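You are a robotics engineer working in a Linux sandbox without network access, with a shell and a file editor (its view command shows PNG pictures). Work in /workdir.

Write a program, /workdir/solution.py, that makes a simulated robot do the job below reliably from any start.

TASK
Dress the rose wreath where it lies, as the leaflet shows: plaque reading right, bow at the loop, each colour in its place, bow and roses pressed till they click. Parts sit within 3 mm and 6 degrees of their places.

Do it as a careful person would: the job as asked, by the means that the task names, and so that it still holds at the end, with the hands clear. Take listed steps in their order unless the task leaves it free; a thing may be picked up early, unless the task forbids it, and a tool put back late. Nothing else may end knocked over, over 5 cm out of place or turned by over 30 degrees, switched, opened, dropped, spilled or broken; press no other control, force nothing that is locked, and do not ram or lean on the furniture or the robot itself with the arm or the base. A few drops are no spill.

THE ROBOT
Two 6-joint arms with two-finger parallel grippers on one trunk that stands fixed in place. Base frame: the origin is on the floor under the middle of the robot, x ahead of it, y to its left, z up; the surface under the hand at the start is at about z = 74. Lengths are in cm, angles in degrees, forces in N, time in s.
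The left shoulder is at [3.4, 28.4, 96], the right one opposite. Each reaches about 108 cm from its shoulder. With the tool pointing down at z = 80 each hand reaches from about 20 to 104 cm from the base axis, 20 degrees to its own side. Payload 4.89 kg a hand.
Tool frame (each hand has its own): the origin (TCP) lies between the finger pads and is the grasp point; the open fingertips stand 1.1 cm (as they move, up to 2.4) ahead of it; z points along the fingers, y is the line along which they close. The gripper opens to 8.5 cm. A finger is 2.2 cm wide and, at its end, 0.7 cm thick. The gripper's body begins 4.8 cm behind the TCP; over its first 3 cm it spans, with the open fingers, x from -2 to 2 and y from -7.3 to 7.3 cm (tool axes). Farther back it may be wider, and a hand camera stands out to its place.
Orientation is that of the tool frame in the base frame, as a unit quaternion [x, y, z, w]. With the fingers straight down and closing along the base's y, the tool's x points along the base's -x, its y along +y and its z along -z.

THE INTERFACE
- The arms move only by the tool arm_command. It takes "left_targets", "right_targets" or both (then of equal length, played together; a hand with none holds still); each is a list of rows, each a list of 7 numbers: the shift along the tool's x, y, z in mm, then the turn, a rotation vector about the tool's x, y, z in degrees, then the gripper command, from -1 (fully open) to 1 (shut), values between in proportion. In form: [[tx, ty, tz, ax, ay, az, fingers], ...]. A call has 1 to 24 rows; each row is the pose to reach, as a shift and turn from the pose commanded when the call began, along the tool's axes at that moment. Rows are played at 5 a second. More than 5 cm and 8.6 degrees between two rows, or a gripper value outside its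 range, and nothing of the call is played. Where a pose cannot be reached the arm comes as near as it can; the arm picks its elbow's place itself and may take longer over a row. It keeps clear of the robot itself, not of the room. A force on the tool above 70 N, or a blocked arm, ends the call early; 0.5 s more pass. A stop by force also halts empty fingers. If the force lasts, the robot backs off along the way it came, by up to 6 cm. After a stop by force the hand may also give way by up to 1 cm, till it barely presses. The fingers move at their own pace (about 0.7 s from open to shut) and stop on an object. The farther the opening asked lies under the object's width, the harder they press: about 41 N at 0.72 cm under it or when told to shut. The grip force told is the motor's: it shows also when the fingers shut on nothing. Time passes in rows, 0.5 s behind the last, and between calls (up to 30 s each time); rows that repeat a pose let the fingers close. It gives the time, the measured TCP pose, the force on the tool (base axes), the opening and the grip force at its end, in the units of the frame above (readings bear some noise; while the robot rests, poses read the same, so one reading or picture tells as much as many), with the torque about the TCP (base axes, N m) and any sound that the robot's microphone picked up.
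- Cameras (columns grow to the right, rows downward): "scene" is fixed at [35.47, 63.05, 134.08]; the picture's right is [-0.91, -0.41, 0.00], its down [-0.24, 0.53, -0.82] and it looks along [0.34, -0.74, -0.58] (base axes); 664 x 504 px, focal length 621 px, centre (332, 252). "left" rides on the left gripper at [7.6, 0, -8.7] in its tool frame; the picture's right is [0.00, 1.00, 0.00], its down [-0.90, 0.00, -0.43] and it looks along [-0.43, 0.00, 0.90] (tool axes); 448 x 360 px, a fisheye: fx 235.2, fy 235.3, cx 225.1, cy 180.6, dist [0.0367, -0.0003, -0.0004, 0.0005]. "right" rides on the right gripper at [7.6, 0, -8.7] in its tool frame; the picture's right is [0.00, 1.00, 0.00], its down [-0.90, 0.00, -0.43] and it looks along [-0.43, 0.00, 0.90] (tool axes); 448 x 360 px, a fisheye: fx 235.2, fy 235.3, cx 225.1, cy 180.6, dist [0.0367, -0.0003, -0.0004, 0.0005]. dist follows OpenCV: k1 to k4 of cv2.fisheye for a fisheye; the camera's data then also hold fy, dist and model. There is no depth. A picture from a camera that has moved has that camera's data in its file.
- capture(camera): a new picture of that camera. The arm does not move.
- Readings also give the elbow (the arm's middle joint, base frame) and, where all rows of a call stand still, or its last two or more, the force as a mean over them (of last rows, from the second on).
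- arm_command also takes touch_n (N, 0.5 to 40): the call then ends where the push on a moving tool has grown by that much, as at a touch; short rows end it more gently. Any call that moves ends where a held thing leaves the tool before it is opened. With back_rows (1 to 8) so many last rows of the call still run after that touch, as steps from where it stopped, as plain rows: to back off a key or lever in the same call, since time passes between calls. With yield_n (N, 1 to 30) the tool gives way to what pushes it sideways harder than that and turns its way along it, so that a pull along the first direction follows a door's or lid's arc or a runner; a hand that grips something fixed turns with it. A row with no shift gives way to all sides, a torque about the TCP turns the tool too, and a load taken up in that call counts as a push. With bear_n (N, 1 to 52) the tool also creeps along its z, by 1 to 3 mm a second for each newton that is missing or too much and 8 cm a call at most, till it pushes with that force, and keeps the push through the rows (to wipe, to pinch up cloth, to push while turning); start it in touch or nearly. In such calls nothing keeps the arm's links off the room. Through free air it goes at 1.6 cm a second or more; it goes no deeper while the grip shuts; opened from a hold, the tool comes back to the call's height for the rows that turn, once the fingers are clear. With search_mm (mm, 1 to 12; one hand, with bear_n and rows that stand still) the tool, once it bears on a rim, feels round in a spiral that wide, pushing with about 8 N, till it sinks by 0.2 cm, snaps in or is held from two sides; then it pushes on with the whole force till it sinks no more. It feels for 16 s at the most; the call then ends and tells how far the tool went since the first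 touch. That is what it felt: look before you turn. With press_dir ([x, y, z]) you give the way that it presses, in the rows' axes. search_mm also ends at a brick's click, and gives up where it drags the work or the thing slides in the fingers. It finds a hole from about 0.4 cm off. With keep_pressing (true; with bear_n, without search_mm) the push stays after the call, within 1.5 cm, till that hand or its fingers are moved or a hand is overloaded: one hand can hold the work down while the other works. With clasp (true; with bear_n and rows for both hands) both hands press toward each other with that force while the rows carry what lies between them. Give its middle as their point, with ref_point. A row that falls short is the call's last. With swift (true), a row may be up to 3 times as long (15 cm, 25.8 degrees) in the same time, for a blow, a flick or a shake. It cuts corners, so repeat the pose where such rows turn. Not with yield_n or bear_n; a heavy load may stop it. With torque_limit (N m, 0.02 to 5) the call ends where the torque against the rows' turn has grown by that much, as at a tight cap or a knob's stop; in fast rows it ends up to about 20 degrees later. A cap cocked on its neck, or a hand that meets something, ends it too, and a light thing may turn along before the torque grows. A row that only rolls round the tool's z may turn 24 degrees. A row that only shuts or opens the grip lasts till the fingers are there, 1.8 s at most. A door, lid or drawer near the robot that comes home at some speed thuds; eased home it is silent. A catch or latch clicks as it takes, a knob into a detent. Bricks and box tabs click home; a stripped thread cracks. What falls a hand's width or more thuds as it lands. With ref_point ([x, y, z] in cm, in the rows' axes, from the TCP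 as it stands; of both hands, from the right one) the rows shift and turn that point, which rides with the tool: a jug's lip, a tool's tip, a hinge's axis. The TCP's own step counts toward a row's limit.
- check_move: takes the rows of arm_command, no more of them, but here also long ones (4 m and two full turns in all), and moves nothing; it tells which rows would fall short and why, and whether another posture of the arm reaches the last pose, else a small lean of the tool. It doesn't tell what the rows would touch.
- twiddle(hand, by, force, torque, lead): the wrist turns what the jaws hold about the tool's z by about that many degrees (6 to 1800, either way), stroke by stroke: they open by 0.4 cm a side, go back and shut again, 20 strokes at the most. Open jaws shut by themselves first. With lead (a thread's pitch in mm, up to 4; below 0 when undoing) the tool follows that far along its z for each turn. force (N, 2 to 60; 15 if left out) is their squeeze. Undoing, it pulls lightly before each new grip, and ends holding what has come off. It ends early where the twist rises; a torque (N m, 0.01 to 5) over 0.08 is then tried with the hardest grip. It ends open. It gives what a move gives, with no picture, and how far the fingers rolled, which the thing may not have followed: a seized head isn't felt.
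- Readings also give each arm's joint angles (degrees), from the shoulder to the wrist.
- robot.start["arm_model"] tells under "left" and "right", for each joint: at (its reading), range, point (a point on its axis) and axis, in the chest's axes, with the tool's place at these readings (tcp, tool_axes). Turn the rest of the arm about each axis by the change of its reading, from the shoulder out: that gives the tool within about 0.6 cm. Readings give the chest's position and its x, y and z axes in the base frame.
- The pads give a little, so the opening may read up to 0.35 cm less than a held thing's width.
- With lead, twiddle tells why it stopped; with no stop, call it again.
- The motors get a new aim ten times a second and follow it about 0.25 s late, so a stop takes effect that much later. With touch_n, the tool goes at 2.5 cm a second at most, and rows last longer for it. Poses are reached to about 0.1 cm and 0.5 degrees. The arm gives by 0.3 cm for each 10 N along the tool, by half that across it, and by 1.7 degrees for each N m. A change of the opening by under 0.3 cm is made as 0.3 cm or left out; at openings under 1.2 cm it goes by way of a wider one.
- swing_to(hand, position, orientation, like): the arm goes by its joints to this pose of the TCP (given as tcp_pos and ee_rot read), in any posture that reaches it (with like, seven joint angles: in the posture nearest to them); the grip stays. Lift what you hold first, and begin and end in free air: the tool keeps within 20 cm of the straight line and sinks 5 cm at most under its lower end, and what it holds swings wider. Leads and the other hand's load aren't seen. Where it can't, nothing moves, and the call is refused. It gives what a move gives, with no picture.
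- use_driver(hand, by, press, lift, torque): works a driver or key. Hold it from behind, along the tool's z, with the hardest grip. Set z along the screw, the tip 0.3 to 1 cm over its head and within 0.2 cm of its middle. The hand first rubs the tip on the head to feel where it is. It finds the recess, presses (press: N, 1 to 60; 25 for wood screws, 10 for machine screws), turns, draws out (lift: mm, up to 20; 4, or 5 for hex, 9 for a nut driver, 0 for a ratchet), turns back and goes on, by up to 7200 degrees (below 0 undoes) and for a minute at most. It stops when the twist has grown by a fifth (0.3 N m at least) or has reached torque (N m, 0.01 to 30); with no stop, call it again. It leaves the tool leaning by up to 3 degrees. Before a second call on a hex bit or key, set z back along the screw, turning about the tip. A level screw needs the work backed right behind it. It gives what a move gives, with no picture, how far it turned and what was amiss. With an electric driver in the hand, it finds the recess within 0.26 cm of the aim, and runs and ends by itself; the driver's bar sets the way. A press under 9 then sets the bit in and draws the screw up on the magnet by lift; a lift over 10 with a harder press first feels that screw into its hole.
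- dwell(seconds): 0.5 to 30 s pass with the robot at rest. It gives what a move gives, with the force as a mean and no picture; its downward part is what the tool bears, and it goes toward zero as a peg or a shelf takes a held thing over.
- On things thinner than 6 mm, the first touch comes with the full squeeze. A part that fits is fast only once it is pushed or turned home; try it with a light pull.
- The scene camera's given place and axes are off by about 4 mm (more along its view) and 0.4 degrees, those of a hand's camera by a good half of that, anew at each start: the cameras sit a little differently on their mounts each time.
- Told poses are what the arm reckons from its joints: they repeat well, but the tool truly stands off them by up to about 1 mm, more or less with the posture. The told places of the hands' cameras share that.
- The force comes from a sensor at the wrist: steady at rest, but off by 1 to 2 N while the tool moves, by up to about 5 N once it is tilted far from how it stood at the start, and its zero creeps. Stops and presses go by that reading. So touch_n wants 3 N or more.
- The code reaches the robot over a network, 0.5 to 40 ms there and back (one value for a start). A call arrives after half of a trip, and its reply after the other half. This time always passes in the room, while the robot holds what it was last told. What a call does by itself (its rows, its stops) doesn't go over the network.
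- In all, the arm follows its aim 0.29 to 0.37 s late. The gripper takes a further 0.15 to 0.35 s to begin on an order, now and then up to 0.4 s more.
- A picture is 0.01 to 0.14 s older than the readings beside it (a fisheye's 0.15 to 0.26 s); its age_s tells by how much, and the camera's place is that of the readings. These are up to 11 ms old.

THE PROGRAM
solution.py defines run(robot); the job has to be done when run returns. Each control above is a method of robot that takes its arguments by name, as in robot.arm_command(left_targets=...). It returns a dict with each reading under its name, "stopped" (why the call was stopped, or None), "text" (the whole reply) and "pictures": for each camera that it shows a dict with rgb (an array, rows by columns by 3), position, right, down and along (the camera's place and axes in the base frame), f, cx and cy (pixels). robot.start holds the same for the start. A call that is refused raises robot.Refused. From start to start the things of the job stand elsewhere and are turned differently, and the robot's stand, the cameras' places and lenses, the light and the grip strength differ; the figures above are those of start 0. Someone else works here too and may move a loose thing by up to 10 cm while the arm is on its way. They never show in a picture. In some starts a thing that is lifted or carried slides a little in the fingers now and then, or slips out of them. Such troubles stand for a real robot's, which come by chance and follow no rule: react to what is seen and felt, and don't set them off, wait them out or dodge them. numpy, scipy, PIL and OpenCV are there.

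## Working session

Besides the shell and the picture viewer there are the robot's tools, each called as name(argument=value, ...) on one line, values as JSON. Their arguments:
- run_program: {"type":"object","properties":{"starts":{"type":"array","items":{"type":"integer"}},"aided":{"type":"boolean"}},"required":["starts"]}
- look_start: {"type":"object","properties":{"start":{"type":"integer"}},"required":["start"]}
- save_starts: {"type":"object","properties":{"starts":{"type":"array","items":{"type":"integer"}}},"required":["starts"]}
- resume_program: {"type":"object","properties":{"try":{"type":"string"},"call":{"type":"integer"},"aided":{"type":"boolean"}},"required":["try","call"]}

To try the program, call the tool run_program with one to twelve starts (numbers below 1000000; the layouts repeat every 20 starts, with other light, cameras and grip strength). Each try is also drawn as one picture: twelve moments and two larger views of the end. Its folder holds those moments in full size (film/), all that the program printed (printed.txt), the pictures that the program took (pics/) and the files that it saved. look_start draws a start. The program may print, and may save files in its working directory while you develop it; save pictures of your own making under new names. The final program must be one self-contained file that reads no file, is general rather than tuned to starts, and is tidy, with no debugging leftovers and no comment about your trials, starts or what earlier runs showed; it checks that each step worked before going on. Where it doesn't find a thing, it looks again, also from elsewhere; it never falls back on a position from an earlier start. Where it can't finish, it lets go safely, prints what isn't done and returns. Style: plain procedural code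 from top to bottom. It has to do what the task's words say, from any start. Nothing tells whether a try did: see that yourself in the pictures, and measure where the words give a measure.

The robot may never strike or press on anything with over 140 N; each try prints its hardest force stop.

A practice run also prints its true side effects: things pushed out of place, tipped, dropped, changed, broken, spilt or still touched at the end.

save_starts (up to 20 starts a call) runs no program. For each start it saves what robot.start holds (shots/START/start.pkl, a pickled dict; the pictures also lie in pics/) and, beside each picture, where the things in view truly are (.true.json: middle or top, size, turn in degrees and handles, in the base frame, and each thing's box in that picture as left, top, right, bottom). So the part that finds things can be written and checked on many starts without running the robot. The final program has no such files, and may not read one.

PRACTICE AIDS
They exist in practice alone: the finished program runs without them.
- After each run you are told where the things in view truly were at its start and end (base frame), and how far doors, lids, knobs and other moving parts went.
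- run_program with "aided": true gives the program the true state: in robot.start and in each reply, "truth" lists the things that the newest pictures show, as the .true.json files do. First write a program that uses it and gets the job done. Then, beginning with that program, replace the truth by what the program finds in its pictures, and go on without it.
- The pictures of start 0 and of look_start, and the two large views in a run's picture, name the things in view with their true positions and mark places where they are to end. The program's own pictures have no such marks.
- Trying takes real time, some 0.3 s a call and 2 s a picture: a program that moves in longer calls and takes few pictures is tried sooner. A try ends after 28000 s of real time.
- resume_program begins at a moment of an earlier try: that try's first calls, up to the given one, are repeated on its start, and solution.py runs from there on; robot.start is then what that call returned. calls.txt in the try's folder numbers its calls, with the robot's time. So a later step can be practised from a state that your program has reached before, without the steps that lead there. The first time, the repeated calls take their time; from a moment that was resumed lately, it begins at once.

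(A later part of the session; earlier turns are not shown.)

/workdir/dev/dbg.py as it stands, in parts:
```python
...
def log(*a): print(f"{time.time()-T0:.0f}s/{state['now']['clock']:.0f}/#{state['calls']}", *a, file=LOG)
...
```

run_program(starts=[12,13,14,15,16,17,18,19], aided=true)

```text
start 12: the program ran to its end; ended at 3605 s after 2094 calls; force stops 0; side effects: none; picture: runs/017_start12/film.png
truly, at the start (base frame, cm): welcome plaque middle [83.7, -16.4, 75.5], turned 6.0 degrees; pink wreath rose middle [61.0, -18.8, 76.2], turned 85.0 degrees; yellow wreath rose middle [64.4, 18.5, 76.5], turned -90.0 degrees; purple wreath rose middle [71.4, 24.5, 76.5], turned -90.0 degrees; pink wreath rose middle [74.8, 18.7, 75.8], turned 148.0 degrees; yellow wreath rose middle [71.4, -17.5, 76.5], turned -90.0 degrees; purple wreath rose middle [60.4, -9.7, 76.2], turned 11.0 degrees; pink wreath rose middle [57.9, 23.5, 75.4], turned 72.0 degrees; yellow wreath rose middle [71.4, -11.5, 76.5], turned -90.0 degrees; card bow middle [84.2, 20.9, 76.4], turned -48.0 degrees; wreath ring middle [72.3, 3.5, 75.5], turned -90.0 degrees; wreath project board middle [73.9, 3.5, 75.0], turned -90.0 degrees
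truly, at the end (base frame, cm): welcome plaque middle [74.1, 3.4, 75.5], turned -89.0 degrees; pink wreath rose middle [77.6, -1.4, 76.6], turned 119.0 degrees; yellow wreath rose middle [65.0, 5.9, 76.6], turned -106.0 degrees; purple wreath rose middle [68.2, 9.8, 76.6], turned -61.0 degrees; pink wreath rose middle [65.0, 0.9, 76.6], turned 27.0 degrees; yellow wreath rose middle [73.2, -3.9, 76.6], turned -86.0 degrees; purple wreath rose middle [68.2, -3.0, 76.6], turned 38.0 degrees; pink wreath rose middle [73.2, 10.7, 76.6], turned -135.0 degrees; yellow wreath rose middle [77.6, 8.1, 76.6], turned -135.0 degrees; card bow middle [78.3, 3.4, 76.4], turned -90.0 degrees; wreath ring middle [73.4, 3.4, 75.5], turned -90.0 degrees; wreath project board middle [74.9, 3.4, 75.0], turned -90.0 degrees; wreath leaflet middle [101.9, 4.2, 87.3], turned -89.0 degrees
l (stopped in row 22 (left hand): the held thing left the tool; the commanded pose is now the measured one); looking again
pink: a hand did not get to its goal (stopped in row 7 (left hand): the held thing left the tool; the commanded pose is now the measured one); looking again
pink: a hand did not get to its goal (stopped in row 18 (left hand): the held thing left the tool; the commanded pose is now the measured one); looking again
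pink: fake drop; looking again
yellow: fake drop; looking again
yellow: a hand did not get to its goal (stopped in row 3 (left hand): the held thing left the tool; the commanded pose is now the measured one); looking again
yellow: a hand did not get to its goal (stopped in row 3 (left hand): the held thing left the tool; the commanded pose is now the measured one); looking again
yellow: fake drop; looking again
yellow: fake drop; looking again
plaque: the part has moved; looking again
plaque: fake drop; looking again
plaque: the fingers closed on nothing; looking again
plaque: the part cannot be gripped where it lies; looking again
plaque: the part cannot be gripped where it lies; looking again
plaque: the part cannot be gripped where it lies; looking again
plaque: the fingers closed on nothing; looking again
plaque: the fingers closed on nothing; looking again
plaque: the fingers closed on nothing; looking again
plaque: the fingers closed on nothing; looking again
plaque: the fingers closed on nothing; looking again
plaque: the fingers closed on nothing; looking again
plaque: the fingers closed on nothing; looking again
plaque: the fingers closed on nothing; looking again
plaque: the fingers closed on nothing; looking again
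plaque: the fingers closed on nothing; looking again
plaque: the fingers closed on nothing; looking again
plaque: the fingers closed on nothing; looking again
plaque: the fingers closed on nothing; looking again
plaque: the fingers closed on nothing; looking again
plaque: the fingers closed on nothing; looking again
plaque: the fingers closed on nothing; looking again
plaque: the fingers closed on nothing; looking again
plaque: the fingers closed on nothing; looking again
plaque: the fingers closed on nothing; looking again
plaque: the fingers closed on nothing; looking again
plaque: the fingers closed on nothing; looking again
plaque: the fingers closed on nothing; looking again
plaque: the fingers closed on nothing; looking again
plaque: the fingers closed on nothing; looking again
not done: plaque, bow

start 13: the program ran to its end; ended at 3892 s after 2206 calls; force stops 0; side effects: none; picture: runs/017_start13/film.png
truly, at the start (base frame, cm): welcome plaque middle [80.9, -9.5, 75.8], turned -90.0 degrees; pink wreath rose middle [55.1, -10.2, 75.4], turned -117.0 degrees; yellow wreath rose middle [57.6, 14.5, 75.4], turned -111.0 degrees; purple wreath rose middle [71.4, 29.5, 76.5], turned -90.0 degrees; pink wreath rose middle [71.4, 23.5, 76.5], turned -90.0 degrees; yellow wreath rose middle [71.4, -12.5, 76.5], turned -90.0 degrees; purple wreath rose middle [56.0, 0.5, 75.4], turned -47.0 degrees; pink wreath rose middle [55.2, 31.0, 75.4], turned 117.0 degrees; yellow wreath rose middle [71.4, -6.5, 76.5], turned -90.0 degrees; card bow middle [79.9, 26.5, 76.2], turned -90.0 degrees; wreath ring middle [72.3, 8.5, 75.5], turned -90.0 degrees; wreath project board middle [73.9, 8.5, 75.0], turned -90.0 degrees
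truly, at the end (base frame, cm): welcome plaque middle [70.8, 8.6, 76.1], turned 91.0 degrees; pink wreath rose middle [63.9, 6.0, 76.6], turned -103.0 degrees; yellow wreath rose middle [76.5, 13.3, 76.6], turned -165.0 degrees; purple wreath rose middle [67.1, 14.9, 76.6], turned -180.0 degrees; pink wreath rose middle [72.1, 15.8, 76.6], turned -119.0 degrees; yellow wreath rose middle [72.1, 1.2, 76.6], turned -57.0 degrees; purple wreath rose middle [67.1, 2.1, 76.6], turned 15.0 degrees; pink wreath rose middle [76.5, 3.8, 76.6], turned -119.0 degrees; yellow wreath rose middle [63.9, 11.1, 76.6], turned 76.0 degrees; card bow middle [77.2, 8.5, 76.4], turned -90.0 degrees; wreath ring middle [72.3, 8.5, 75.5], turned -90.0 degrees; wreath project board middle [73.9, 8.5, 75.0], turned -90.0 degrees
osed on nothing; looking again
plaque: the fingers closed on nothing; looking again
plaque: the fingers closed on nothing; looking again
plaque: the fingers closed on nothing; looking again
plaque: the fingers closed on nothing; looking again
plaque: the fingers closed on nothing; looking again
plaque: the fingers closed on nothing; looking again
plaque: the fingers closed on nothing; looking again
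plaque: the fingers closed on nothing; looking again
plaque: the part has moved; looking again
plaque: the fingers closed on nothing; looking again
pink: fake drop; looking again
pink: fake drop; looking again
yellow: fake drop; looking again
yellow: fake drop; looking again
yellow: a hand did not get to its goal (stopped in row 3 (left hand): the held thing left the tool; the commanded pose is now the measured one); looking again
yellow: a hand did not get to its goal (stopped in row 3 (left hand): the held thing left the tool; the commanded pose is now the measured one); looking again
yellow: a hand did not get to its goal (stopped in row 3 (left hand): the held thing left the tool; the commanded pose is now the measured one); looking again
yellow: fake drop; looking again
yellow: a hand did not get to its goal (stopped in row 3 (left hand): the held thing left the tool; the commanded pose is now the measured one); looking again
yellow: fake drop; looking again
yellow: a hand did not get to its goal (stopped in row 3 (left hand): the held thing left the tool; the commanded pose is now the measured one); looking again
yellow: the part is not where it was; looking again
yellow: a hand did not get to its goal (stopped in row 3 (left hand): the held thing left the tool; the commanded pose is now the measured one); looking again
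yellow: a hand did not get to its goal (stopped in row 3 (left hand): the held thing left the tool; the commanded pose is now the measured one); looking again
purple: fake drop; looking again
purple: fake drop; looking again
purple: fake drop; looking again
plaque: fake drop; looking again
plaque: fake drop; looking again
plaque: the fingers closed on nothing; looking again
plaque: the fingers closed on nothing; looking again
plaque: the fingers closed on nothing; looking again
plaque: the fingers closed on nothing; looking again
plaque: the fingers closed on nothing; looking again
plaque: the fingers closed on nothing; looking again
plaque: the fingers closed on nothing; looking again
plaque: fake drop; looking again
the wreath is dressed

start 14: the program ran to its end; ended at 2220 s after 1211 calls; force stops 0; side effects: none; picture: runs/017_start14/film.png
truly, at the start (base frame, cm): welcome plaque middle [80.5, -8.7, 75.5], turned 55.0 degrees; pink wreath rose middle [60.0, -15.6, 76.2], turned -78.0 degrees; yellow wreath rose middle [52.9, 20.9, 75.4], turned -110.0 degrees; purple wreath rose middle [66.4, 29.5, 76.5], turned -90.0 degrees; pink wreath rose middle [66.4, 23.5, 76.5], turned -90.0 degrees; yellow wreath rose middle [66.4, -12.5, 76.5], turned -90.0 degrees; purple wreath rose middle [52.6, -10.1, 75.3], turned -99.0 degrees; pink wreath rose middle [59.4, 29.5, 76.5], turned -90.0 degrees; yellow wreath rose middle [69.8, -5.8, 76.2], turned 45.0 degrees; card bow middle [75.1, 30.8, 76.4], turned 3.0 degrees; wreath ring middle [67.3, 8.5, 75.5], turned -90.0 degrees; wreath project board middle [68.9, 8.5, 75.0], turned -90.0 degrees
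truly, at the end (base frame, cm): welcome plaque middle [65.8, 8.6, 76.1], turned -90.0 degrees; pink wreath rose middle [67.1, 15.9, 76.6], turned 46.0 degrees; yellow wreath rose middle [71.5, 13.4, 76.6], turned 63.0 degrees; purple wreath rose middle [62.2, 2.2, 76.6], turned -16.0 degrees; pink wreath rose middle [71.6, 3.9, 76.6], turned -90.0 degrees; yellow wreath rose middle [67.2, 1.3, 76.6], turned 107.0 degrees; purple wreath rose middle [62.2, 15.0, 76.6], turned 1.0 degrees; pink wreath rose middle [58.9, 6.0, 76.6], turned -45.0 degrees; yellow wreath rose middle [58.9, 11.1, 76.6], turned -17.0 degrees; card bow middle [72.3, 8.6, 76.4], turned -89.0 degrees; wreath ring middle [67.3, 8.6, 75.5], turned -90.0 degrees; wreath project board middle [68.9, 8.5, 75.0], turned -90.0 degrees
plaque: fake drop; looking again
plaque: the part has moved; looking again
plaque: fake drop; looking again
plaque: a hand did not get to its goal (stopped in row 5 (left hand): the held thing left the tool; the commanded pose is now the measured one); looking again
bow: fake drop; looking again
bow: a hand did not get to its goal (stopped in row 6 (left hand): the held thing left the tool; the commanded pose is now the measured one); looking again
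bow: a hand did not get to its goal (stopped in row 4 (left hand): the held thing left the tool; the commanded pose is now the measured one); looking again
pink: fake drop; looking again
pink: a hand did not get to its goal (stopped in row 7 (left hand): the held thing left the tool; the commanded pose is now the measured one); looking again
pink: a hand did not get to its goal (stopped in row 10 (right hand): the held thing left the tool; the commanded pose is now the measured one); looking again
pink: fake drop; looking again
pink: a hand did not get to its goal (stopped in row 20 (left hand): the held thing left the tool; the commanded pose is now the measured one); looking again
pink: a hand did not get to its goal (stopped in row 8 (left hand): the held thing left the tool; the commanded pose is now the measured one); looking again
pink: a hand did not get to its goal (stopped in row 11 (left hand): the held thing left the tool; the commanded pose is now the measured one); looking again
pink: fake drop; looking again
pink: a hand did not get to its goal (stopped in row 15 (left hand): the held thing left the tool; the commanded pose is now the measured one); looking again
yellow: fake drop; looking again
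yellow: a hand did not get to its goal (stopped in row 11 (right hand): the held thing left the tool; the commanded pose is now the measured one); looking again
yellow: the fingers closed on nothing; looking again
yellow: fake drop; looking again
yellow: the fingers closed on nothing; looking again
yellow: the fingers closed on nothing; looking again
purple: fake drop; looking again
purple: fake drop; looking again
purple: the part sits wrongly in the fingers; looking again
purple: a hand did not get to its goal (stopped in row 4 (left hand): the held thing left the tool; the commanded pose is now the measured one); looking again
purple: fake drop; looking again
purple: fake drop; looking again
the wreath is dressed

start 15: the program ran to its end; ended at 1413 s after 748 calls; force stops 0; side effects: none; picture: runs/017_start15/film.png
truly, at the start (base frame, cm): welcome plaque middle [77.2, 1.1, 75.5], turned 89.0 degrees; pink wreath rose middle [54.4, -12.5, 76.5], turned -90.0 degrees; yellow wreath rose middle [56.7, 20.7, 75.8], turned -5.0 degrees; purple wreath rose middle [61.4, 29.5, 76.5], turned -90.0 degrees; pink wreath rose middle [61.4, 23.5, 76.5], turned -90.0 degrees; yellow wreath rose middle [61.4, -12.5, 76.5], turned -90.0 degrees; purple wreath rose middle [50.4, -7.1, 76.2], turned 10.0 degrees; pink wreath rose middle [48.6, 31.2, 75.4], turned 127.0 degrees; yellow wreath rose middle [65.5, -5.0, 76.2], turned -67.0 degrees; card bow middle [72.9, 23.1, 76.4], turned -103.0 degrees; wreath ring middle [62.3, 8.5, 75.5], turned -90.0 degrees; wreath project board middle [63.9, 8.5, 75.0], turned -90.0 degrees
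truly, at the end (base frame, cm): welcome plaque middle [60.9, 8.5, 76.1], turned -90.0 degrees; pink wreath rose middle [54.0, 6.0, 76.6], turned -56.0 degrees; yellow wreath rose middle [53.9, 11.1, 76.6], turned -45.0 degrees; purple wreath rose middle [57.2, 15.0, 76.6], turned 31.0 degrees; pink wreath rose middle [62.1, 15.9, 76.6], turned -141.0 degrees; yellow wreath rose middle [62.2, 1.3, 76.6], turned 44.0 degrees; purple wreath rose middle [57.2, 2.1, 76.6], turned 134.0 degrees; pink wreath rose middle [66.6, 3.9, 76.6], turned -33.0 degrees; yellow wreath rose middle [66.5, 13.4, 76.6], turned -60.0 degrees; card bow middle [67.3, 8.6, 76.4], turned -90.0 degrees; wreath ring middle [62.3, 8.6, 75.5], turned -90.0 degrees; wreath project board middle [63.9, 8.5, 75.0], turned -90.0 degrees
pink: fake drop; looking again
pink: fake drop; looking again
yellow: fake drop; looking again
yellow: fake drop; looking again
yellow: fake drop; looking again
yellow: a hand did not get to its goal (out of reach); looking again
yellow: fake drop; looking again
yellow: the part sits wrongly in the fingers; looking again
purple: fake drop; looking again
purple: the part sits wrongly in the fingers; looking again
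purple: fake drop; looking again
purple: a hand did not get to its goal (stopped in row 3 (left hand): the held thing left the tool; the commanded pose is now the measured one); looking again
the wreath is dressed

start 16: the program ran to its end; ended at 2195 s after 1213 calls; force stops 0; side effects: none; picture: runs/017_start16/film.png
truly, at the start (base frame, cm): welcome plaque middle [67.5, -12.3, 75.5], turned 101.0 degrees; pink wreath rose middle [52.8, -23.9, 76.2], turned 141.0 degrees; yellow wreath rose middle [47.6, 18.0, 75.3], turned 90.0 degrees; purple wreath rose middle [61.4, 24.5, 76.5], turned -90.0 degrees; pink wreath rose middle [61.4, 18.5, 76.5], turned -90.0 degrees; yellow wreath rose middle [61.4, -17.5, 76.5], turned -90.0 degrees; purple wreath rose middle [45.5, -14.3, 75.4], turned -15.0 degrees; pink wreath rose middle [46.6, 24.3, 75.4], turned -147.0 degrees; yellow wreath rose middle [61.4, -11.5, 76.5], turned -90.0 degrees; card bow middle [67.8, 25.7, 75.9], turned 139.0 degrees; wreath ring middle [62.3, 3.5, 75.5], turned -90.0 degrees; wreath project board middle [63.9, 3.5, 75.0], turned -90.0 degrees; wreath leaflet middle [90.8, 2.9, 87.3], turned -88.0 degrees; lace bobbin middle [94.4, -52.5, 78.5], turned 90.0 degrees
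truly, at the end (base frame, cm): welcome plaque middle [60.9, 3.6, 76.1], turned -90.0 degrees; pink wreath rose middle [53.9, 1.1, 76.6], turned -136.0 degrees; yellow wreath rose middle [66.5, 8.4, 76.6], turned 75.0 degrees; purple wreath rose middle [57.1, 10.0, 76.6], turned 30.0 degrees; pink wreath rose middle [62.1, 10.9, 76.6], turned 118.0 degrees; yellow wreath rose middle [53.9, 6.1, 76.6], turned -134.0 degrees; purple wreath rose middle [57.2, -2.8, 76.6], turned 180.0 degrees; pink wreath rose middle [66.5, -1.1, 76.6], turned 15.0 degrees; yellow wreath rose middle [62.1, -3.7, 76.6], turned 1.0 degrees; card bow middle [67.2, 3.6, 76.4], turned -90.0 degrees; wreath ring middle [62.3, 3.6, 75.5], turned -90.0 degrees; wreath project board middle [63.9, 3.5, 75.0], turned -90.0 degrees; wreath leaflet middle [90.8, 2.9, 87.3], turned -88.0 degrees; lace bobbin middle [94.4, -52.5, 78.5], turned 90.0 degrees
gain
plaque: a hand did not get to its goal (stopped in row 1 (left hand): the held thing left the tool; the commanded pose is now the measured one); looking again
plaque: the part is not where it was; looking again
plaque: the part is not where it was; looking again
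plaque: fake drop; looking again
bow: fake drop; looking again
bow: fake drop; looking again
bow: fake drop; looking again
pink: fake drop; looking again
pink: a hand did not get to its goal (stopped in row 8 (left hand): the held thing left the tool; the commanded pose is now the measured one); looking again
pink: fake drop; looking again
pink: fake drop; looking again
pink: fake drop; looking again
pink: a hand did not get to its goal (stopped in row 3 (left hand): the held thing left the tool; the commanded pose is now the measured one); looking again
pink: the part is not where it was; looking again
pink: the part sits wrongly in the fingers; looking again
pink: a hand did not get to its goal (stopped in row 3 (left hand): the held thing left the tool; the commanded pose is now the measured one); looking again
pink: the part is not where it was; looking again
yellow: a hand did not get to its goal (stopped in row 6 (left hand): the held thing left the tool; the commanded pose is now the measured one); looking again
yellow: fake drop; looking again
yellow: a hand did not get to its goal (stopped in row 3 (left hand): the held thing left the tool; the commanded pose is now the measured one); looking again
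yellow: the part is not where it was; looking again
yellow: fake drop; looking again
yellow: a hand did not get to its goal (stopped in row 14 (left hand): the held thing left the tool; the commanded pose is now the measured one); looking again
yellow: a hand did not get to its goal (stopped in row 18 (left hand): the held thing left the tool; the commanded pose is now the measured one); looking again
yellow: fake drop; looking again
yellow: fake drop; looking again
yellow: a hand did not get to its goal (stopped in row 6 (left hand): the held thing left the tool; the commanded pose is now the measured one); looking again
yellow: a hand did not get to its goal (stopped in row 14 (left hand): the held thing left the tool; the commanded pose is now the measured one); looking again
purple: a hand did not get to its goal (stopped in row 14 (left hand): the held thing left the tool; the commanded pose is now the measured one); looking again
purple: fake drop; looking again
the wreath is dressed

start 17: the program ran to its end; ended at 1769 s after 998 calls; force stops 0; side effects: none; picture: runs/017_start17/film.png
truly, at the start (base frame, cm): welcome plaque middle [79.7, -10.8, 75.5], turned -171.0 degrees; pink wreath rose middle [61.4, -20.7, 76.2], turned -52.0 degrees; yellow wreath rose middle [60.0, 18.0, 76.2], turned -114.0 degrees; purple wreath rose middle [71.4, 24.5, 76.5], turned -90.0 degrees; pink wreath rose middle [74.9, 18.2, 76.2], turned -71.0 degrees; yellow wreath rose middle [71.4, -17.5, 76.5], turned -90.0 degrees; purple wreath rose middle [56.1, -10.6, 75.4], turned 62.0 degrees; pink wreath rose middle [65.9, 27.6, 76.2], turned -21.0 degrees; yellow wreath rose middle [71.4, -11.5, 76.5], turned -90.0 degrees; card bow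 middle [88.0, 11.9, 75.9], turned 82.0 degrees; wreath ring middle [72.3, 3.5, 75.5], turned -90.0 degrees; wreath project board middle [73.9, 3.5, 75.0], turned -90.0 degrees; lace bobbin middle [104.4, -52.5, 78.5], turned 90.0 degrees
truly, at the end (base frame, cm): welcome plaque middle [70.8, 3.5, 76.1], turned -90.0 degrees; pink wreath rose middle [76.5, -1.2, 76.6], turned -31.0 degrees; yellow wreath rose middle [63.9, 6.1, 76.6], turned -150.0 degrees; purple wreath rose middle [67.1, -2.9, 76.6], turned -136.0 degrees; pink wreath rose middle [72.2, 10.8, 76.6], turned -121.0 degrees; yellow wreath rose middle [72.1, -3.8, 76.6], turned 136.0 degrees; purple wreath rose middle [67.2, 9.9, 76.6], turned 89.0 degrees; pink wreath rose middle [63.9, 1.0, 76.6], turned -117.0 degrees; yellow wreath rose middle [76.5, 8.3, 76.6], turned -29.0 degrees; card bow middle [77.2, 3.5, 76.4], turned -90.0 degrees; wreath ring middle [72.3, 3.5, 75.5], turned -90.0 degrees; wreath project board middle [73.9, 3.5, 75.0], turned -90.0 degrees
plaque: fake drop; looking again
plaque: fake drop; looking again
plaque: fake drop; looking again
plaque: a hand did not get to its goal (stopped in row 10 (left hand): the held thing left the tool; the commanded pose is now the measured one); looking again
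bow: a hand did not get to its goal (stopped in row 8 (left hand): the held thing left the tool; the commanded pose is now the measured one); looking again
bow: fake drop; looking again
bow: a hand did not get to its goal (stopped in row 20 (left hand): the held thing left the tool; the commanded pose is now the measured one); looking again
bow: fake drop; looking again
bow: fake drop; looking again
pink: fake drop; looking again
pink: a hand did not get to its goal (stopped in row 3 (left hand): the held thing left the tool; the commanded pose is now the measured one); looking again
pink: a hand did not get to its goal (stopped in row 12 (left hand): the held thing left the tool; the commanded pose is now the measured one); looking again
pink: fake drop; looking again
yellow: fake drop; looking again
yellow: fake drop; looking again
yellow: the held part's pegs are not made out; looking again
yellow: fake drop; looking again
yellow: a hand did not get to its goal (stopped in row 3 (left hand): the held thing left the tool; the commanded pose is now the measured one); looking again
yellow: a hand did not get to its goal (stopped in row 3 (left hand): the held thing left the tool; the commanded pose is now the measured one); looking again
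yellow: a hand did not get to its goal (stopped in row 6 (left hand): the held thing left the tool; the commanded pose is now the measured one); looking again
purple: fake drop; looking again
the wreath is dressed

start 18: the program ran to its end; ended at 1655 s after 920 calls; force stops 0; side effects: none; picture: runs/017_start18/film.png
truly, at the start (base frame, cm): welcome plaque middle [77.1, -12.3, 75.5], turned -83.0 degrees; pink wreath rose middle [55.4, -18.9, 76.2], turned 145.0 degrees; yellow wreath rose middle [51.6, 22.9, 75.8], turned 25.0 degrees; purple wreath rose middle [61.4, 29.5, 76.5], turned -90.0 degrees; pink wreath rose middle [64.2, 23.1, 75.8], turned 87.0 degrees; yellow wreath rose middle [61.4, -12.5, 76.5], turned -90.0 degrees; purple wreath rose middle [49.5, -5.2, 76.2], turned -68.0 degrees; pink wreath rose middle [53.8, 34.9, 76.2], turned 65.0 degrees; yellow wreath rose middle [61.4, -6.5, 76.5], turned -90.0 degrees; card bow middle [76.2, 26.7, 75.9], turned -58.0 degrees; wreath ring middle [62.3, 8.5, 75.5], turned -90.0 degrees; wreath project board middle [63.9, 8.5, 75.0], turned -90.0 degrees; wreath leaflet middle [91.9, 5.4, 87.3], turned -91.0 degrees; lace bobbin middle [94.4, -47.5, 78.5], turned 90.0 degrees
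truly, at the end (base frame, cm): welcome plaque middle [60.9, 8.6, 76.1], turned -91.0 degrees; pink wreath rose middle [54.0, 6.1, 76.6], turned -161.0 degrees; yellow wreath rose middle [66.6, 13.3, 76.6], turned -34.0 degrees; purple wreath rose middle [57.2, 2.2, 76.6], turned 34.0 degrees; pink wreath rose middle [62.3, 15.9, 76.6], turned 165.0 degrees; yellow wreath rose middle [54.0, 11.2, 76.6], turned -33.0 degrees; purple wreath rose middle [57.3, 15.0, 76.6], turned 0.0 degrees; pink wreath rose middle [66.6, 3.8, 76.6], turned 59.0 degrees; yellow wreath rose middle [62.1, 1.3, 76.6], turned -73.0 degrees; card bow middle [67.3, 8.6, 76.4], turned -91.0 degrees; wreath ring middle [62.4, 8.6, 75.5], turned -91.0 degrees; wreath project board middle [63.9, 8.5, 75.0], turned -90.0 degrees; wreath leaflet middle [91.9, 5.4, 87.3], turned -91.0 degrees; lace bobbin middle [94.4, -47.5, 78.5], turned 90.0 degrees
plaque: fake drop; looking again
plaque: fake drop; looking again
plaque: the fingers closed on nothing; looking again
plaque: the fingers closed on nothing; looking again
plaque: the fingers closed on nothing; looking again
plaque: fake drop; looking again
bow: fake drop; looking again
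pink: fake drop; looking again
pink: fake drop; looking again
pink: fake drop; looking again
pink: fake drop; looking again
pink: fake drop; looking again
yellow: a hand did not get to its goal (stopped in row 10 (left hand): the held thing left the tool; the commanded pose is now the measured one); looking again
yellow: fake drop; looking again
yellow: fake drop; looking again
yellow: fake drop; looking again
purple: fake drop; looking again
purple: fake drop; looking again
the wreath is dressed

start 19: the program ran to its end; ended at 2479 s after 1503 calls; force stops 0; side effects: none; picture: runs/017_start19/film.png
truly, at the start (base frame, cm): welcome plaque middle [84.1, -11.4, 75.5], turned -174.0 degrees; pink wreath rose middle [59.4, -13.9, 76.2], turned -121.0 degrees; yellow wreath rose middle [60.4, 22.5, 76.2], turned -150.0 degrees; purple wreath rose middle [75.1, 29.6, 75.8], turned 81.0 degrees; pink wreath rose middle [71.4, 23.5, 76.5], turned -90.0 degrees; yellow wreath rose middle [71.4, -12.5, 76.5], turned -90.0 degrees; purple wreath rose middle [61.6, -7.4, 75.8], turned 161.0 degrees; pink wreath rose middle [59.2, 36.6, 76.2], turned 18.0 degrees; yellow wreath rose middle [75.0, -6.0, 75.8], turned -99.0 degrees; card bow middle [81.5, 30.0, 75.9], turned -151.0 degrees; wreath ring middle [72.3, 8.5, 75.5], turned -90.0 degrees; wreath project board middle [73.9, 8.5, 75.0], turned -90.0 degrees
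truly, at the end (base frame, cm): welcome plaque middle [48.7, 6.9, 74.7], turned 114.0 degrees; pink wreath rose middle [63.9, 5.9, 76.6], turned -57.0 degrees; yellow wreath rose middle [47.5, 26.9, 75.4], turned 15.0 degrees; purple wreath rose middle [67.2, 14.9, 76.6], turned 58.0 degrees; pink wreath rose middle [72.2, 15.8, 76.6], turned -60.0 degrees; yellow wreath rose middle [72.2, 1.2, 76.6], turned -36.0 degrees; purple wreath rose middle [67.2, 2.1, 76.6], turned 149.0 degrees; pink wreath rose middle [47.3, 17.0, 75.4], turned -53.0 degrees; yellow wreath rose middle [46.7, 30.3, 75.0], turned -2.0 degrees; card bow middle [77.3, 8.5, 76.4], turned -90.0 degrees; wreath ring middle [72.3, 8.5, 75.5], turned -90.0 degrees; wreath project board middle [73.9, 8.5, 75.0], turned -90.0 degrees
 hand did not get to its goal (out of reach); looking again
yellow: a hand did not get to its goal (out of reach); looking again
yellow: a hand did not get to its goal (out of reach); looking again
yellow: a hand did not get to its goal (out of reach); looking again
yellow: a hand did not get to its goal (out of reach); looking again
yellow: a hand did not get to its goal (out of reach); looking again
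yellow: a hand did not get to its goal (out of reach); looking again
yellow: a hand did not get to its goal (out of reach); looking again
yellow: a hand did not get to its goal (out of reach); looking again
yellow: a hand did not get to its goal (out of reach); looking again
yellow: a hand did not get to its goal (out of reach); looking again
yellow: a hand did not get to its goal (out of reach); looking again
yellow: a hand did not get to its goal (out of reach); looking again
yellow: a hand did not get to its goal (out of reach); looking again
yellow: a hand did not get to its goal (out of reach); looking again
purple: a hand did not get to its goal (out of reach); looking again
purple: a hand did not get to its goal (out of reach); looking again
purple: a hand did not get to its goal (out of reach); looking again
purple: a hand did not get to its goal (out of reach); looking again
purple: a hand did not get to its goal (out of reach); looking again
purple: a hand did not get to its goal (out of reach); looking again
purple: a hand did not get to its goal (out of reach); looking again
purple: a hand did not get to its goal (out of reach); looking again
purple: a hand did not get to its goal (out of reach); looking again
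purple: a hand did not get to its goal (out of reach); looking again
purple: a hand did not get to its goal (out of reach); looking again
purple: a hand did not get to its goal (out of reach); looking again
purple: a hand did not get to its goal (out of reach); looking again
purple: a hand did not get to its goal (out of reach); looking again
purple: a hand did not get to its goal (out of reach); looking again
purple: a hand did not get to its goal (out of reach); looking again
purple: a hand did not get to its goal (out of reach); looking again
purple: a hand did not get to its goal (out of reach); looking again
purple: a hand did not get to its goal (out of reach); looking again
purple: a hand did not get to its goal (out of reach); looking again
stopped: a hand did not get to its goal (out of reach)
not done: plaque, pink, yellow, yellow
```

```bash
cd /workdir; cat > dev/v.sh <<'E'
#!/bin/bash
# v.sh RUN from to : short view of a log between call numbers
awk -F'#' -v a=${2:-0} -v b=${3:-99999} '{split($2,x," "); if (x[1]>=a && x[1]<=b) print}' /workdir/runs/$1/log.txt | grep -v "dress TROUBLE a hand\|dress TROUBLE fake\|dress TROUBLE the fingers closed\|insert TROUBLE a hand\|True NONE\|ring_now" | sed 's/^[0-9]*s\/[0-9]*\///; s/; the commanded pose is now the measured one//; s/stopped in row/row/; s/parts \[.*/parts/' | cut -c1-${W:-130}
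E
chmod +x dev/v.sh; dev/v.sh 017_start12 0 520
```

```text
#9 feel 0.43 [0.05 0.06]
#11 pressed 3 z 78.68 0.0 27.0
#12 top 0.11
#21 feel 0.29 [-0.03  0.06]
#23 pressed 3 z 78.57 0.0 27.3
#24 top -0.11
#24 ring [70.93  3.52 76.31 -0.09] [70.96  3.52 76.2   0.07] [ 0.25  0.1  -0.43 -0.24  0.21  0.07] [-0.18  0.01 -0.02  0.08  0.1  
#30 parts
#37 fit plaque [ 83.68 -16.47  75.56] err [-0.02 -0.07  0.06] tilt 30/27 yaw 6/6.0 q 0.82
#37 plan right 0 direct c1.4 w7.8 lean 25+5 bite 0.30 shift 0.0
#42 took 7.92 19.3 cmd 7.45
#47 STOPPED row 5 (right hand): the held thing left the tool
#54 parts
#61 fit plaque [45.37  2.44 74.85] err [-0.03  0.04  0.15] tilt 28/27 yaw 30/30.0 q 0.85
#61 plan left 0 direct c1.3 w7.8 lean 18+10 bite 0.30 shift 0.3
#66 took 7.92 19.7 cmd 7.45
#74 held [ 0.01  0.04  0.06 -0.22 -1.35  0.29 -0.05 -0.1   0.08] res 1.0 [45.9   0.32 81.81] err [-0.    0.02  0.01] tilt 36/37 ya
#80 feel 0.84 [-0.    0.01]
#82 pressed 8 z 78.61 7.88 18.8
#85 FAKE DROP plaque [-6.8  6.9  5.1]
#91 parts
#98 fit plaque [60.26  9.62 75.71] err [0.06 0.12 0.21] tilt 28/27 yaw -109/-109.0 q 0.92
#98 plan left 0 direct c1.0 w7.8 lean 18+10 bite 0.30 shift -0.3
#102 took 7.92 19.2 cmd 7.45
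#105 FAKE DROP plaque [-11.7  -1.    4.3]
#111 parts
#118 fit plaque [58.36  1.41 75.3 ] err [ 0.06 -0.09  0.2 ] tilt 12/11 yaw 138/138.0 q 0.80
#118 plan left 0 direct c0.6 w3.5 lean 8+10 bite 0.30 shift -2.2
#122 took 3.53 18.2 cmd 3.15
#125 FAKE DROP plaque [3.6 2.6 6.8]
#131 parts
#138 fit wood [73.88  2.68 77.01] err [0.08 0.08 0.11] tilt 180/180 yaw 50/-131.0 q 0.95
#138 plan left None RELAY c8.3 w0.5 lean 45+135 bite 0.30 shift 0.7
#142 took 0.61 31.9 cmd 0.0
#148 laid down
#148 == done []
#156 dress TROUBLE the part is not where it was
#162 parts
#169 fit wood [47.02 14.57 74.74] err [ 0.12 -0.03  0.04] tilt 180/180 yaw -7/173.0 q 0.94
#169 plan left None RELAY c8.3 w0.5 lean 45+135 bite 0.30 shift -0.7
#174 took 0.61 32.5 cmd 0.0
#181 laid down
#181 == done []
#189 dress TROUBLE the part is not where it was
#207 parts
#214 fit bow [84.27 20.96 76.57] err [0.07 0.06 0.17] tilt 57/58 yaw -47/-48.0 q 0.77
#214 plan left 1 direct c2.9 w5.2 lean 17+40 bite 0.30 shift 0.3
#214 plan left None RELAY c0.4 w5.2 lean 2+55 bite 0.45 shift 0.6
#219 took 5.18 18.6 cmd 4.9
#223 STOPPED row 4 (left hand): the held thing left the tool
#223 lay_down TROUBLE a hand did not get to its goal (row 4 (left hand): the held thing left the tool)
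#231 parts
#238 fit bow [45.26 15.15 75.22] err [-0.04  0.15  0.12] tilt 180/180 yaw 14/14.0 q 0.94
#238 plan left None RELAY c4.4 w0.5 lean 45+135 bite 0.30 shift -0.7
#242 took 0.61 31.7 cmd 0.0
#245 feel 3.05 [-0.   -0.06]
#248 laid down
#248 == done []
#254 fit bow [46.99 10.03 75.19] err [-0.01  0.13  0.09] tilt 180/180 yaw 19/19.0 q 0.96
#254 plan left None RELAY c9.1 w5.2 lean 0+180 bite 0.30 shift 0.6
#259 took 5.18 18.7 cmd 4.9
#267 laid down
#267 == done []
#273 fit bow [46.48  4.25 75.19] err [-0.02 -0.05  0.09] tilt 180/180 yaw 155/155.0 q 0.96
#273 plan left None RELAY c4.4 w0.5 lean 45+135 bite 0.30 shift -0.7
#277 took 0.61 32.3 cmd 0.0
#284 laid down
#284 == done []
#292 fit bow [46.74  3.74 76.2 ] err [0.04 0.14 0.1 ] tilt 89/88 yaw -12/-12.0 q 0.87
#292 plan left None RELAY c0.1 w5.2 lean 1+90 bite 0.45 shift 0.0
#297 took 5.18 18.1 cmd 4.9
#303 laid down
#303 == done []
#311 fit bow [46.98  3.34 75.75] err [0.08 0.04 0.15] tilt 58/58 yaw 0/1.0 q 0.90
#311 plan left 1 direct c1.9 w5.2 lean 28+30 bite 0.30 shift 0.0
#316 took 5.18 18.5 cmd 4.9
#317 STOPPED row 3 (left hand): the held thing left the tool
#325 parts
#332 fit bow [46.75  4.43 76.22] err [0.05 0.03 0.12] tilt 88/88 yaw -21/-21.0 q 0.88
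#332 plan left None RELAY c0.1 w5.2 lean 2+90 bite 0.45 shift 0.0
#337 took 5.18 18.6 cmd 4.9
#343 laid down
#343 == done []
#351 fit bow [47.    3.36 75.76] err [-0.    0.06  0.16] tilt 58/58 yaw -0/0.0 q 0.88
#351 plan left 1 direct c2.0 w5.2 lean 28+30 bite 0.30 shift -0.0
#356 took 5.18 18.6 cmd 4.9
#364 held [-0.12  0.02 -0.02  0.99  0.05 -0.   -0.08  0.    0.  ] res 0.4 [45.67 -3.63 82.11] err [-0.03  0.17  0.01] tilt 27/27 y
#372 feel 0.12 [-0.05  0.01]
#373 heard snap
#374 pressed 8 z 78.58 5.18 18.5
#382 fit bow [77.21  3.63 76.58] err [-0.09  0.03  0.18] tilt 0/0 yaw -90/-89.0 q 0.95
#382 == done [1]
#388 fit pink [74.91 18.72 75.92] err [0.11 0.02 0.12] tilt 55/51 q 0.96
#388 plan left 3 direct c1.3 w3.3 lean 30+25 bite 0.60 shift 0.0
#394 took 3.24 6.1 cmd 3.0
#402 held [-0.25  0.03 -0.44  2.3  -5.38  0.   -0.08  0.01  0.05] res 4.0 [45.41 -3.72 82.53] err [ 0.01 -0.02  0.03] tilt 43/42
#404 STOPPED row 16 (left hand): the held thing left the tool
#410 parts
#417 fit pink [57.67 -0.67 75.17] err [-0.03  0.03  0.17] tilt 46/51 q 0.98
#417 plan left 3 direct c1.2 w3.3 lean 23+25 bite 0.45 shift 0.0
#423 took 3.31 9.5 cmd 3.0
#431 held [ 0.11  0.02  0.07  6.03  4.82  0.   -0.05 -0.01 -0.01] res 0.2 [46.24 -3.98 82.13] err [0.04 0.02 0.13] tilt 50/50
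#436 feel 0.11 [-0.01 -0.04]
#438 pressed 8 z 79.03 3.35 10.8
#442 feel 0.41 [-0.04  0.02]
#443 heard snap
#444 pressed 10 z 80.39 0.0 24.1
#445 top -0.09
#446 == done [1, 3]
#452 fit pink [57.97 23.48 75.48] err [ 0.07 -0.02  0.08] tilt 0/0 q 0.98
#452 plan left 4 direct c0.0 w3.3 lean 0+0 bite 0.60 shift 0.0
#458 took 3.31 8.6 cmd 3.0
#466 held [ 0.07 -0.02  0.08 -0.19 -0.19 -0.   -0.07 -0.01 -0.01] res 0.3 [45.99 -4.27 82.39] err [-0.01  0.03 -0.01] tilt 35/34
#468 STOPPED row 22 (left hand): the held thing left the tool
#474 parts
#481 fit pink [72.02  8.06 77.23] err [ 0.02 -0.04  0.13] tilt 61/58 q 0.95
#481 plan left 4 direct c1.8 w3.3 lean 31+30 bite 0.45 shift 0.0
#487 took 3.31 9.3 cmd 3.0
#495 held [ 0.   -0.01 -0.01  0.86 -4.4  -0.   -0.09 -0.    0.  ] res 0.5 [45.43 -4.01 82.15] err [0.03 0.09 0.15] tilt 48/49
#497 STOPPED row 7 (left hand): the held thing left the tool
#503 parts
#510 fit pink [49.5   3.43 75.15] err [ 0.   -0.07  0.15] tilt 51/51 q 0.97
#510 plan left 4 direct c1.2 w3.3 lean 26+25 bite 0.60 shift 0.0
#516 took 3.24 5.6 cmd 3.0
```

```bash
cd /workdir; W=140 dev/v.sh 017_start12 900 1420 | grep -v "held \[\|heard snap\|fit pink\|fit yell\|fit purp" | sed -n '/done \[1, 3, 4, 2, ., ., ., ., .\]/,$p' | head -90; grep -n "ring_now" runs/017_start12/log.txt | tail -3
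```

```text
#953 == done [1, 3, 4, 2, 6, 5, 7, 8, 9]
#959 fit bow [77.31  3.54 76.65] err [0.01 0.04 0.25] tilt 0/0 yaw -90/-90.0 q 0.93
#959 LOOKED OVER [1, 3, 4, 2, 6, 5, 7, 8, 9]
#965 fit plaque [47.08 13.64 74.83] err [-0.02  0.04  0.13] tilt 29/27 yaw -3/-3.0 q 0.93
#965 plan left 0 direct c4.3 w3.5 lean 48+40 bite 0.15 shift -2.2
#965 plan left None RELAY c0.7 w7.8 lean 1+30 bite 0.30 shift 0.0
#970 took 7.92 19.5 cmd 7.45
#973 feel 0.19 [-0.05 -0.05]
#976 laid down
#976 == done [1, 3, 4, 2, 6, 5, 7, 8, 9]
#984 fit plaque [46.86 11.66 74.85] err [-0.04  0.06  0.15] tilt 29/27 yaw -0/0.0 q 0.91
#984 plan left 0 direct c4.3 w3.5 lean 48+40 bite 0.15 shift -2.2
#984 plan left None RELAY c0.6 w7.8 lean 1+30 bite 0.30 shift 0.0
#989 took 7.92 19.6 cmd 7.45
#992 feel 0.23 [-0.    0.02]
#995 laid down
#995 == done [1, 3, 4, 2, 6, 5, 7, 8, 9]
#1003 fit plaque [46.92 11.72 74.84] err [0.02 0.02 0.14] tilt 29/27 yaw -0/0.0 q 0.92
#1003 plan left 0 direct c4.3 w3.5 lean 48+40 bite 0.15 shift -2.2
#1003 plan left None RELAY c0.7 w7.8 lean 1+30 bite 0.30 shift -0.0
#1007 took 7.92 19.4 cmd 7.45
#1011 feel 0.20 [-0.    0.02]
#1014 laid down
#1014 == done [1, 3, 4, 2, 6, 5, 7, 8, 9]
#1022 fit plaque [46.97 11.95 74.85] err [0.07 0.05 0.15] tilt 29/27 yaw -180/-180.0 q 0.93
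#1022 plan left 0 direct c4.3 w3.5 lean 48+40 bite 0.15 shift -2.2
#1022 plan left None RELAY c1.2 w7.8 lean 1+30 bite 0.30 shift 0.0
#1026 took 7.92 19.5 cmd 7.45
#1030 feel 0.23 [0.01 0.02]
#1033 laid down
#1033 == done [1, 3, 4, 2, 6, 5, 7, 8, 9]
#1041 fit plaque [46.91 11.76 74.85] err [0.01 0.06 0.15] tilt 29/27 yaw -0/0.0 q 0.92
#1041 plan left 0 direct c4.3 w3.5 lean 48+40 bite 0.15 shift -2.2
#1041 plan left None RELAY c1.1 w7.8 lean 1+30 bite 0.30 shift 0.0
#1046 took 7.92 19.4 cmd 7.45
#1049 feel 0.22 [-0.07 -0.01]
#1052 laid down
#1052 == done [1, 3, 4, 2, 6, 5, 7, 8, 9]
#1060 fit plaque [46.84 11.7  74.83] err [-0.06  0.    0.13] tilt 29/27 yaw -1/0.0 q 0.91
#1060 plan left 0 direct c4.3 w3.5 lean 48+40 bite 0.15 shift -2.2
#1060 plan left None RELAY c1.2 w7.8 lean 26+55 bite 0.30 shift 0.0
#1064 took 7.88 19.4 cmd 7.45
#1068 feel 0.15 [0.02 0.05]
#1071 laid down
#1071 == done [1, 3, 4, 2, 6, 5, 7, 8, 9]
#1079 fit plaque [47.01 11.87 74.84] err [0.11 0.07 0.14] tilt 28/27 yaw 180/180.0 q 0.93
#1079 plan left 0 direct c4.3 w3.5 lean 48+40 bite 0.15 shift -2.2
#1079 plan left None RELAY c1.2 w7.8 lean 27+55 bite 0.30 shift 0.0
#1084 took 7.88 19.8 cmd 7.45
#1090 laid down
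#1090 == done [1, 3, 4, 2, 6, 5, 7, 8, 9]
#1098 fit plaque [46.94 11.77 74.85] err [0.04 0.07 0.15] tilt 29/27 yaw 180/180.0 q 0.94
#1098 plan left 0 direct c4.3 w3.5 lean 48+40 bite 0.15 shift -2.2
#1098 plan left None RELAY c1.3 w7.8 lean 26+55 bite 0.30 shift -0.0
#1102 took 7.88 19.7 cmd 7.45
#1109 laid down
#1109 == done [1, 3, 4, 2, 6, 5, 7, 8, 9]
#1117 fit plaque [46.94 11.86 74.83] err [-0.06  0.06  0.13] tilt 29/27 yaw -1/-1.0 q 0.92
#1117 plan left 0 direct c4.3 w3.5 lean 48+40 bite 0.15 shift -2.2
#1117 plan left None RELAY c1.3 w7.8 lean 26+55 bite 0.30 shift 0.3
#1122 took 7.88 19.0 cmd 7.45
#1125 feel 0.26 [0.03 0.01]
#1128 laid down
#1128 == done [1, 3, 4, 2, 6, 5, 7, 8, 9]
#1136 fit plaque [46.96 11.78 74.84] err [-0.04 -0.02  0.14] tilt 29/27 yaw -0/0.0 q 0.91
#1136 plan left 0 direct c4.3 w3.5 lean 48+40 bite 0.15 shift -2.2
#1136 plan left None RELAY c1.6 w7.8 lean 1+30 bite 0.30 shift 0.0
#1139 take TROUBLE the part has moved
#1139 dress TROUBLE the part has moved
#1159 parts
#1166 fit plaque [47.   11.77 74.85] err [-0.   -0.03  0.15] tilt 30/27 yaw -0/0.0 q 0.91
#1166 plan left None RELAY c1.6 w7.8 lean 25+5 bite 0.30 shift -0.0
#1170 took 7.92 19.6 cmd 7.45
#1173 feel 0.22 [-0.05 -0.06]
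#1176 laid down
#1176 == done [1, 3, 4, 2, 6, 5, 7, 8, 9]
#1184 fit plaque [46.85 11.78 74.89] err [-0.05  0.08  0.19] tilt 0/0 yaw -1/-1.0 q 0.91
#1184 plan left 0 direct c0.0 w3.5 lean 0+0 bite 0.30 shift 0.0
#1188 took 3.53 18.6 cmd 3.15
#1191 FAKE DROP plaque [1.3 0.8 6.2]
#1197 parts
#1204 fit plaque [73.    4.79 76.39] err [ 0.   -0.01  0.19] tilt 28/25 yaw -65/-65.0 q 0.76
#1204 plan left None PINCH c6.5 w0.9 lean 20+40 bite -0.56 shift -1.8
#1210 take TROUBLE the fingers closed on nothing
#1218 parts
#1225 fit plaque [73.29  4.51 76.15] err [-0.01  0.01  0.15] tilt 19/16 yaw -73/-73.0 q 0.87
#1225 plan left None False NONE
#1232 fit plaque [73.28  4.57 76.06] err [-0.02  0.07  0.06] tilt 19/16 yaw -73/-73.0 q 0.91
#1232 plan right None False NONE
#1232 dress TROUBLE the part cannot be gripped where it lies
253:1845s/1620/#878 ring_now [-0.09 -0.06 -0.    0.07]
264:1919s/1689/#913 ring_now [0.07 0.08 0.   0.1 ]
273:1987s/1752/#945 ring_now [ 0.06 -0.14  0.    0.12]
```

```bash
cd /workdir; W=120 dev/v.sh 017_start12 1290 2200 | grep "fit\|plan\|STOP\|feel" | awk 'NR<14 || NR%9==0' | head -30; echo; W=120 dev/v.sh 017_start13 30 400 | grep -v "parts\|== done" | head -60
```

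```text
#1296 fit plaque [73.3   4.59 76.05] err [0.   0.09 0.05] tilt 19/16 yaw -72/-73.0 q 0.74
#1296 plan right None False NONE
#1321 fit plaque [73.27  4.54 76.19] err [-0.03  0.04  0.19] tilt 20/16 yaw -73/-73.0 q 0.78
#1321 plan left None PINCH c8.5 w1.8 lean 40+39 bite -1.16 shift 0.3
#1329 STOPPED row 1 (left hand): the held thing left the tool
#1357 fit plaque [73.19  3.77 75.9 ] err [0.09 0.07 0.2 ] tilt 29/26 yaw -80/-80.0 q 0.86
#1357 plan left None PINCH c6.4 w0.9 lean 0+29 bite -0.20 shift -0.1
#1391 fit plaque [73.09  3.73 75.86] err [-0.01  0.03  0.26] tilt 29/26 yaw -83/-83.0 q 0.83
#1391 plan left None PINCH c6.7 w0.6 lean 20+30 bite -0.73 shift 0.2
#1423 fit plaque [73.16  3.55 75.93] err [-0.04 -0.05  0.33] tilt 32/29 yaw -85/-85.0 q 0.74
#1423 plan left None PINCH c6.3 w0.6 lean 20+37 bite -1.19 shift 1.1
#1436 fit bow [77.33  3.41 76.66] err [-0.07  0.01  0.26] tilt 0/0 yaw -90/-90.0 q 0.94
#1461 fit plaque [73.12  3.37 75.88] err [ 0.02 -0.13  0.38] tilt 32/28 yaw -88/-89.0 q 0.75
#1526 plan left None PINCH c6.0 w0.6 lean 20+31 bite -0.67 shift -0.2
#1688 fit plaque [73.26  3.2  75.93] err [-0.04 -0.1   0.33] tilt 30/27 yaw -92/-92.0 q 0.76
#1819 plan left None PINCH c7.6 w0.9 lean 20+26 bite 0.28 shift -2.1
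#1982 fit plaque [73.46  3.36 75.86] err [-0.04 -0.04  0.36] tilt 31/28 yaw -89/-89.0 q 0.74

#37 fit plaque [80.89 -9.56 75.79] err [-0.01 -0.06 -0.01] tilt 0/0 yaw -90/-90.0 q 0.84
#37 plan right 0 direct c0.1 w3.5 lean 0+0 bite 0.30 shift 0.0
#41 took 3.56 18.7 cmd 3.15
#44 FAKE DROP plaque [7.1 0.1 6.7]
#57 fit plaque [77.31  9.27 77.02] err [-0.09 -0.03  0.12] tilt 28/27 yaw -114/-114.0 q 0.81
#57 plan left 0 direct c1.0 w7.8 lean 18+10 bite 0.30 shift -0.3
#61 took 7.92 22.3 cmd 7.45
#64 FAKE DROP plaque [-5.1 -0.1  4.9]
#77 fit plaque [65.66  8.96 76.31] err [ 0.06 -0.04  0.11] tilt 18/18 yaw -165/-165.0 q 0.83
#77 plan left 0 direct c0.7 w3.5 lean 18+0 bite 0.30 shift -2.2
#81 took 3.53 18.4 cmd 3.15
#84 FAKE DROP plaque [ 5.2 -2.2  4.9]
#97 fit plaque [73.65  7.97 76.1 ] err [-0.25 -0.13  0.3 ] tilt 0/28 yaw -89/91.0 q 0.73
#97 plan left 0 direct c0.6 w3.5 lean 10+10 bite 0.30 shift -2.2
#101 take TROUBLE the fingers closed on nothing
#116 fit plaque [73.62  8.04 75.83] err [-0.18 -0.06  0.03] tilt 0/29 yaw 90/91.0 q 0.80
#116 plan left 0 direct c1.3 w3.5 lean 15+15 bite 0.15 shift -2.2
#121 take TROUBLE the fingers closed on nothing
#148 fit plaque [73.74  8.13 76.03] err [-0.06 -0.07  0.23] tilt 12/29 yaw 90/91.0 q 0.77
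#148 plan left 0 direct c3.1 w3.5 lean 35+35 bite 0.15 shift -2.2
#148 plan left None RELAY c1.8 w3.5 lean 35+35 bite 0.15 shift -2.2
#152 take TROUBLE the fingers closed on nothing
#179 fit plaque [73.67  8.05 75.98] err [-0.13 -0.15  0.18] tilt 8/29 yaw -89/91.0 q 0.72
#179 plan left 0 direct c2.3 w3.5 lean 27+25 bite 0.15 shift 2.2
#183 take TROUBLE the fingers closed on nothing
#210 fit plaque [73.6   8.04 75.95] err [-0.2  -0.16  0.15] tilt 0/29 yaw -90/91.0 q 0.72
#210 plan left 0 direct c1.1 w3.5 lean 10+10 bite 0.15 shift 2.2
#215 take TROUBLE the fingers closed on nothing
#242 fit plaque [73.94  8.09 75.84] err [ 0.14 -0.11  0.04] tilt 41/30 yaw 90/91.0 q 0.75
#242 plan left None PINCH c5.8 w1.8 lean 0+41 bite 0.02 shift 0.2
#245 feel 0.37 [ 0.14 -0.01]
#252 STOPPED row 1 (left hand): the held thing left the tool
#252 take TROUBLE the fingers closed on nothing
#279 fit plaque [73.74  8.36 76.03] err [-0.06 -0.04  0.33] tilt 13/34 yaw 91/91.0 q 0.73
#279 plan left 0 direct c3.3 w3.5 lean 38+35 bite 0.15 shift -2.2
#279 plan left None RELAY c2.0 w3.5 lean 38+35 bite 0.15 shift 2.2
#283 take TROUBLE the fingers closed on nothing
#310 fit plaque [73.59  8.22 75.91] err [-0.21 -0.18  0.21] tilt 0/34 yaw 91/91.0 q 0.68
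#310 plan left 0 direct c1.7 w3.5 lean 20+20 bite 0.30 shift -2.2
#315 take TROUBLE the fingers closed on nothing
#342 fit plaque [73.48  8.3  76.08] err [-0.32 -0.1   0.38] tilt 9/34 yaw 92/91.0 q 0.69
#342 plan left 0 direct c2.3 w3.5 lean 30+25 bite 0.30 shift 2.2
#342 plan left None RELAY c1.7 w3.5 lean 30+25 bite 0.30 shift 2.2
#346 take TROUBLE the fingers closed on nothing
#373 fit plaque [73.94  8.27 75.86] err [ 0.14 -0.13  0.06] tilt 47/36 yaw 90/91.0 q 0.73
#373 plan left None PINCH c5.7 w0.6 lean 0+47 bite -0.52 shift -0.1
#378 take TROUBLE the fingers closed on nothing
```

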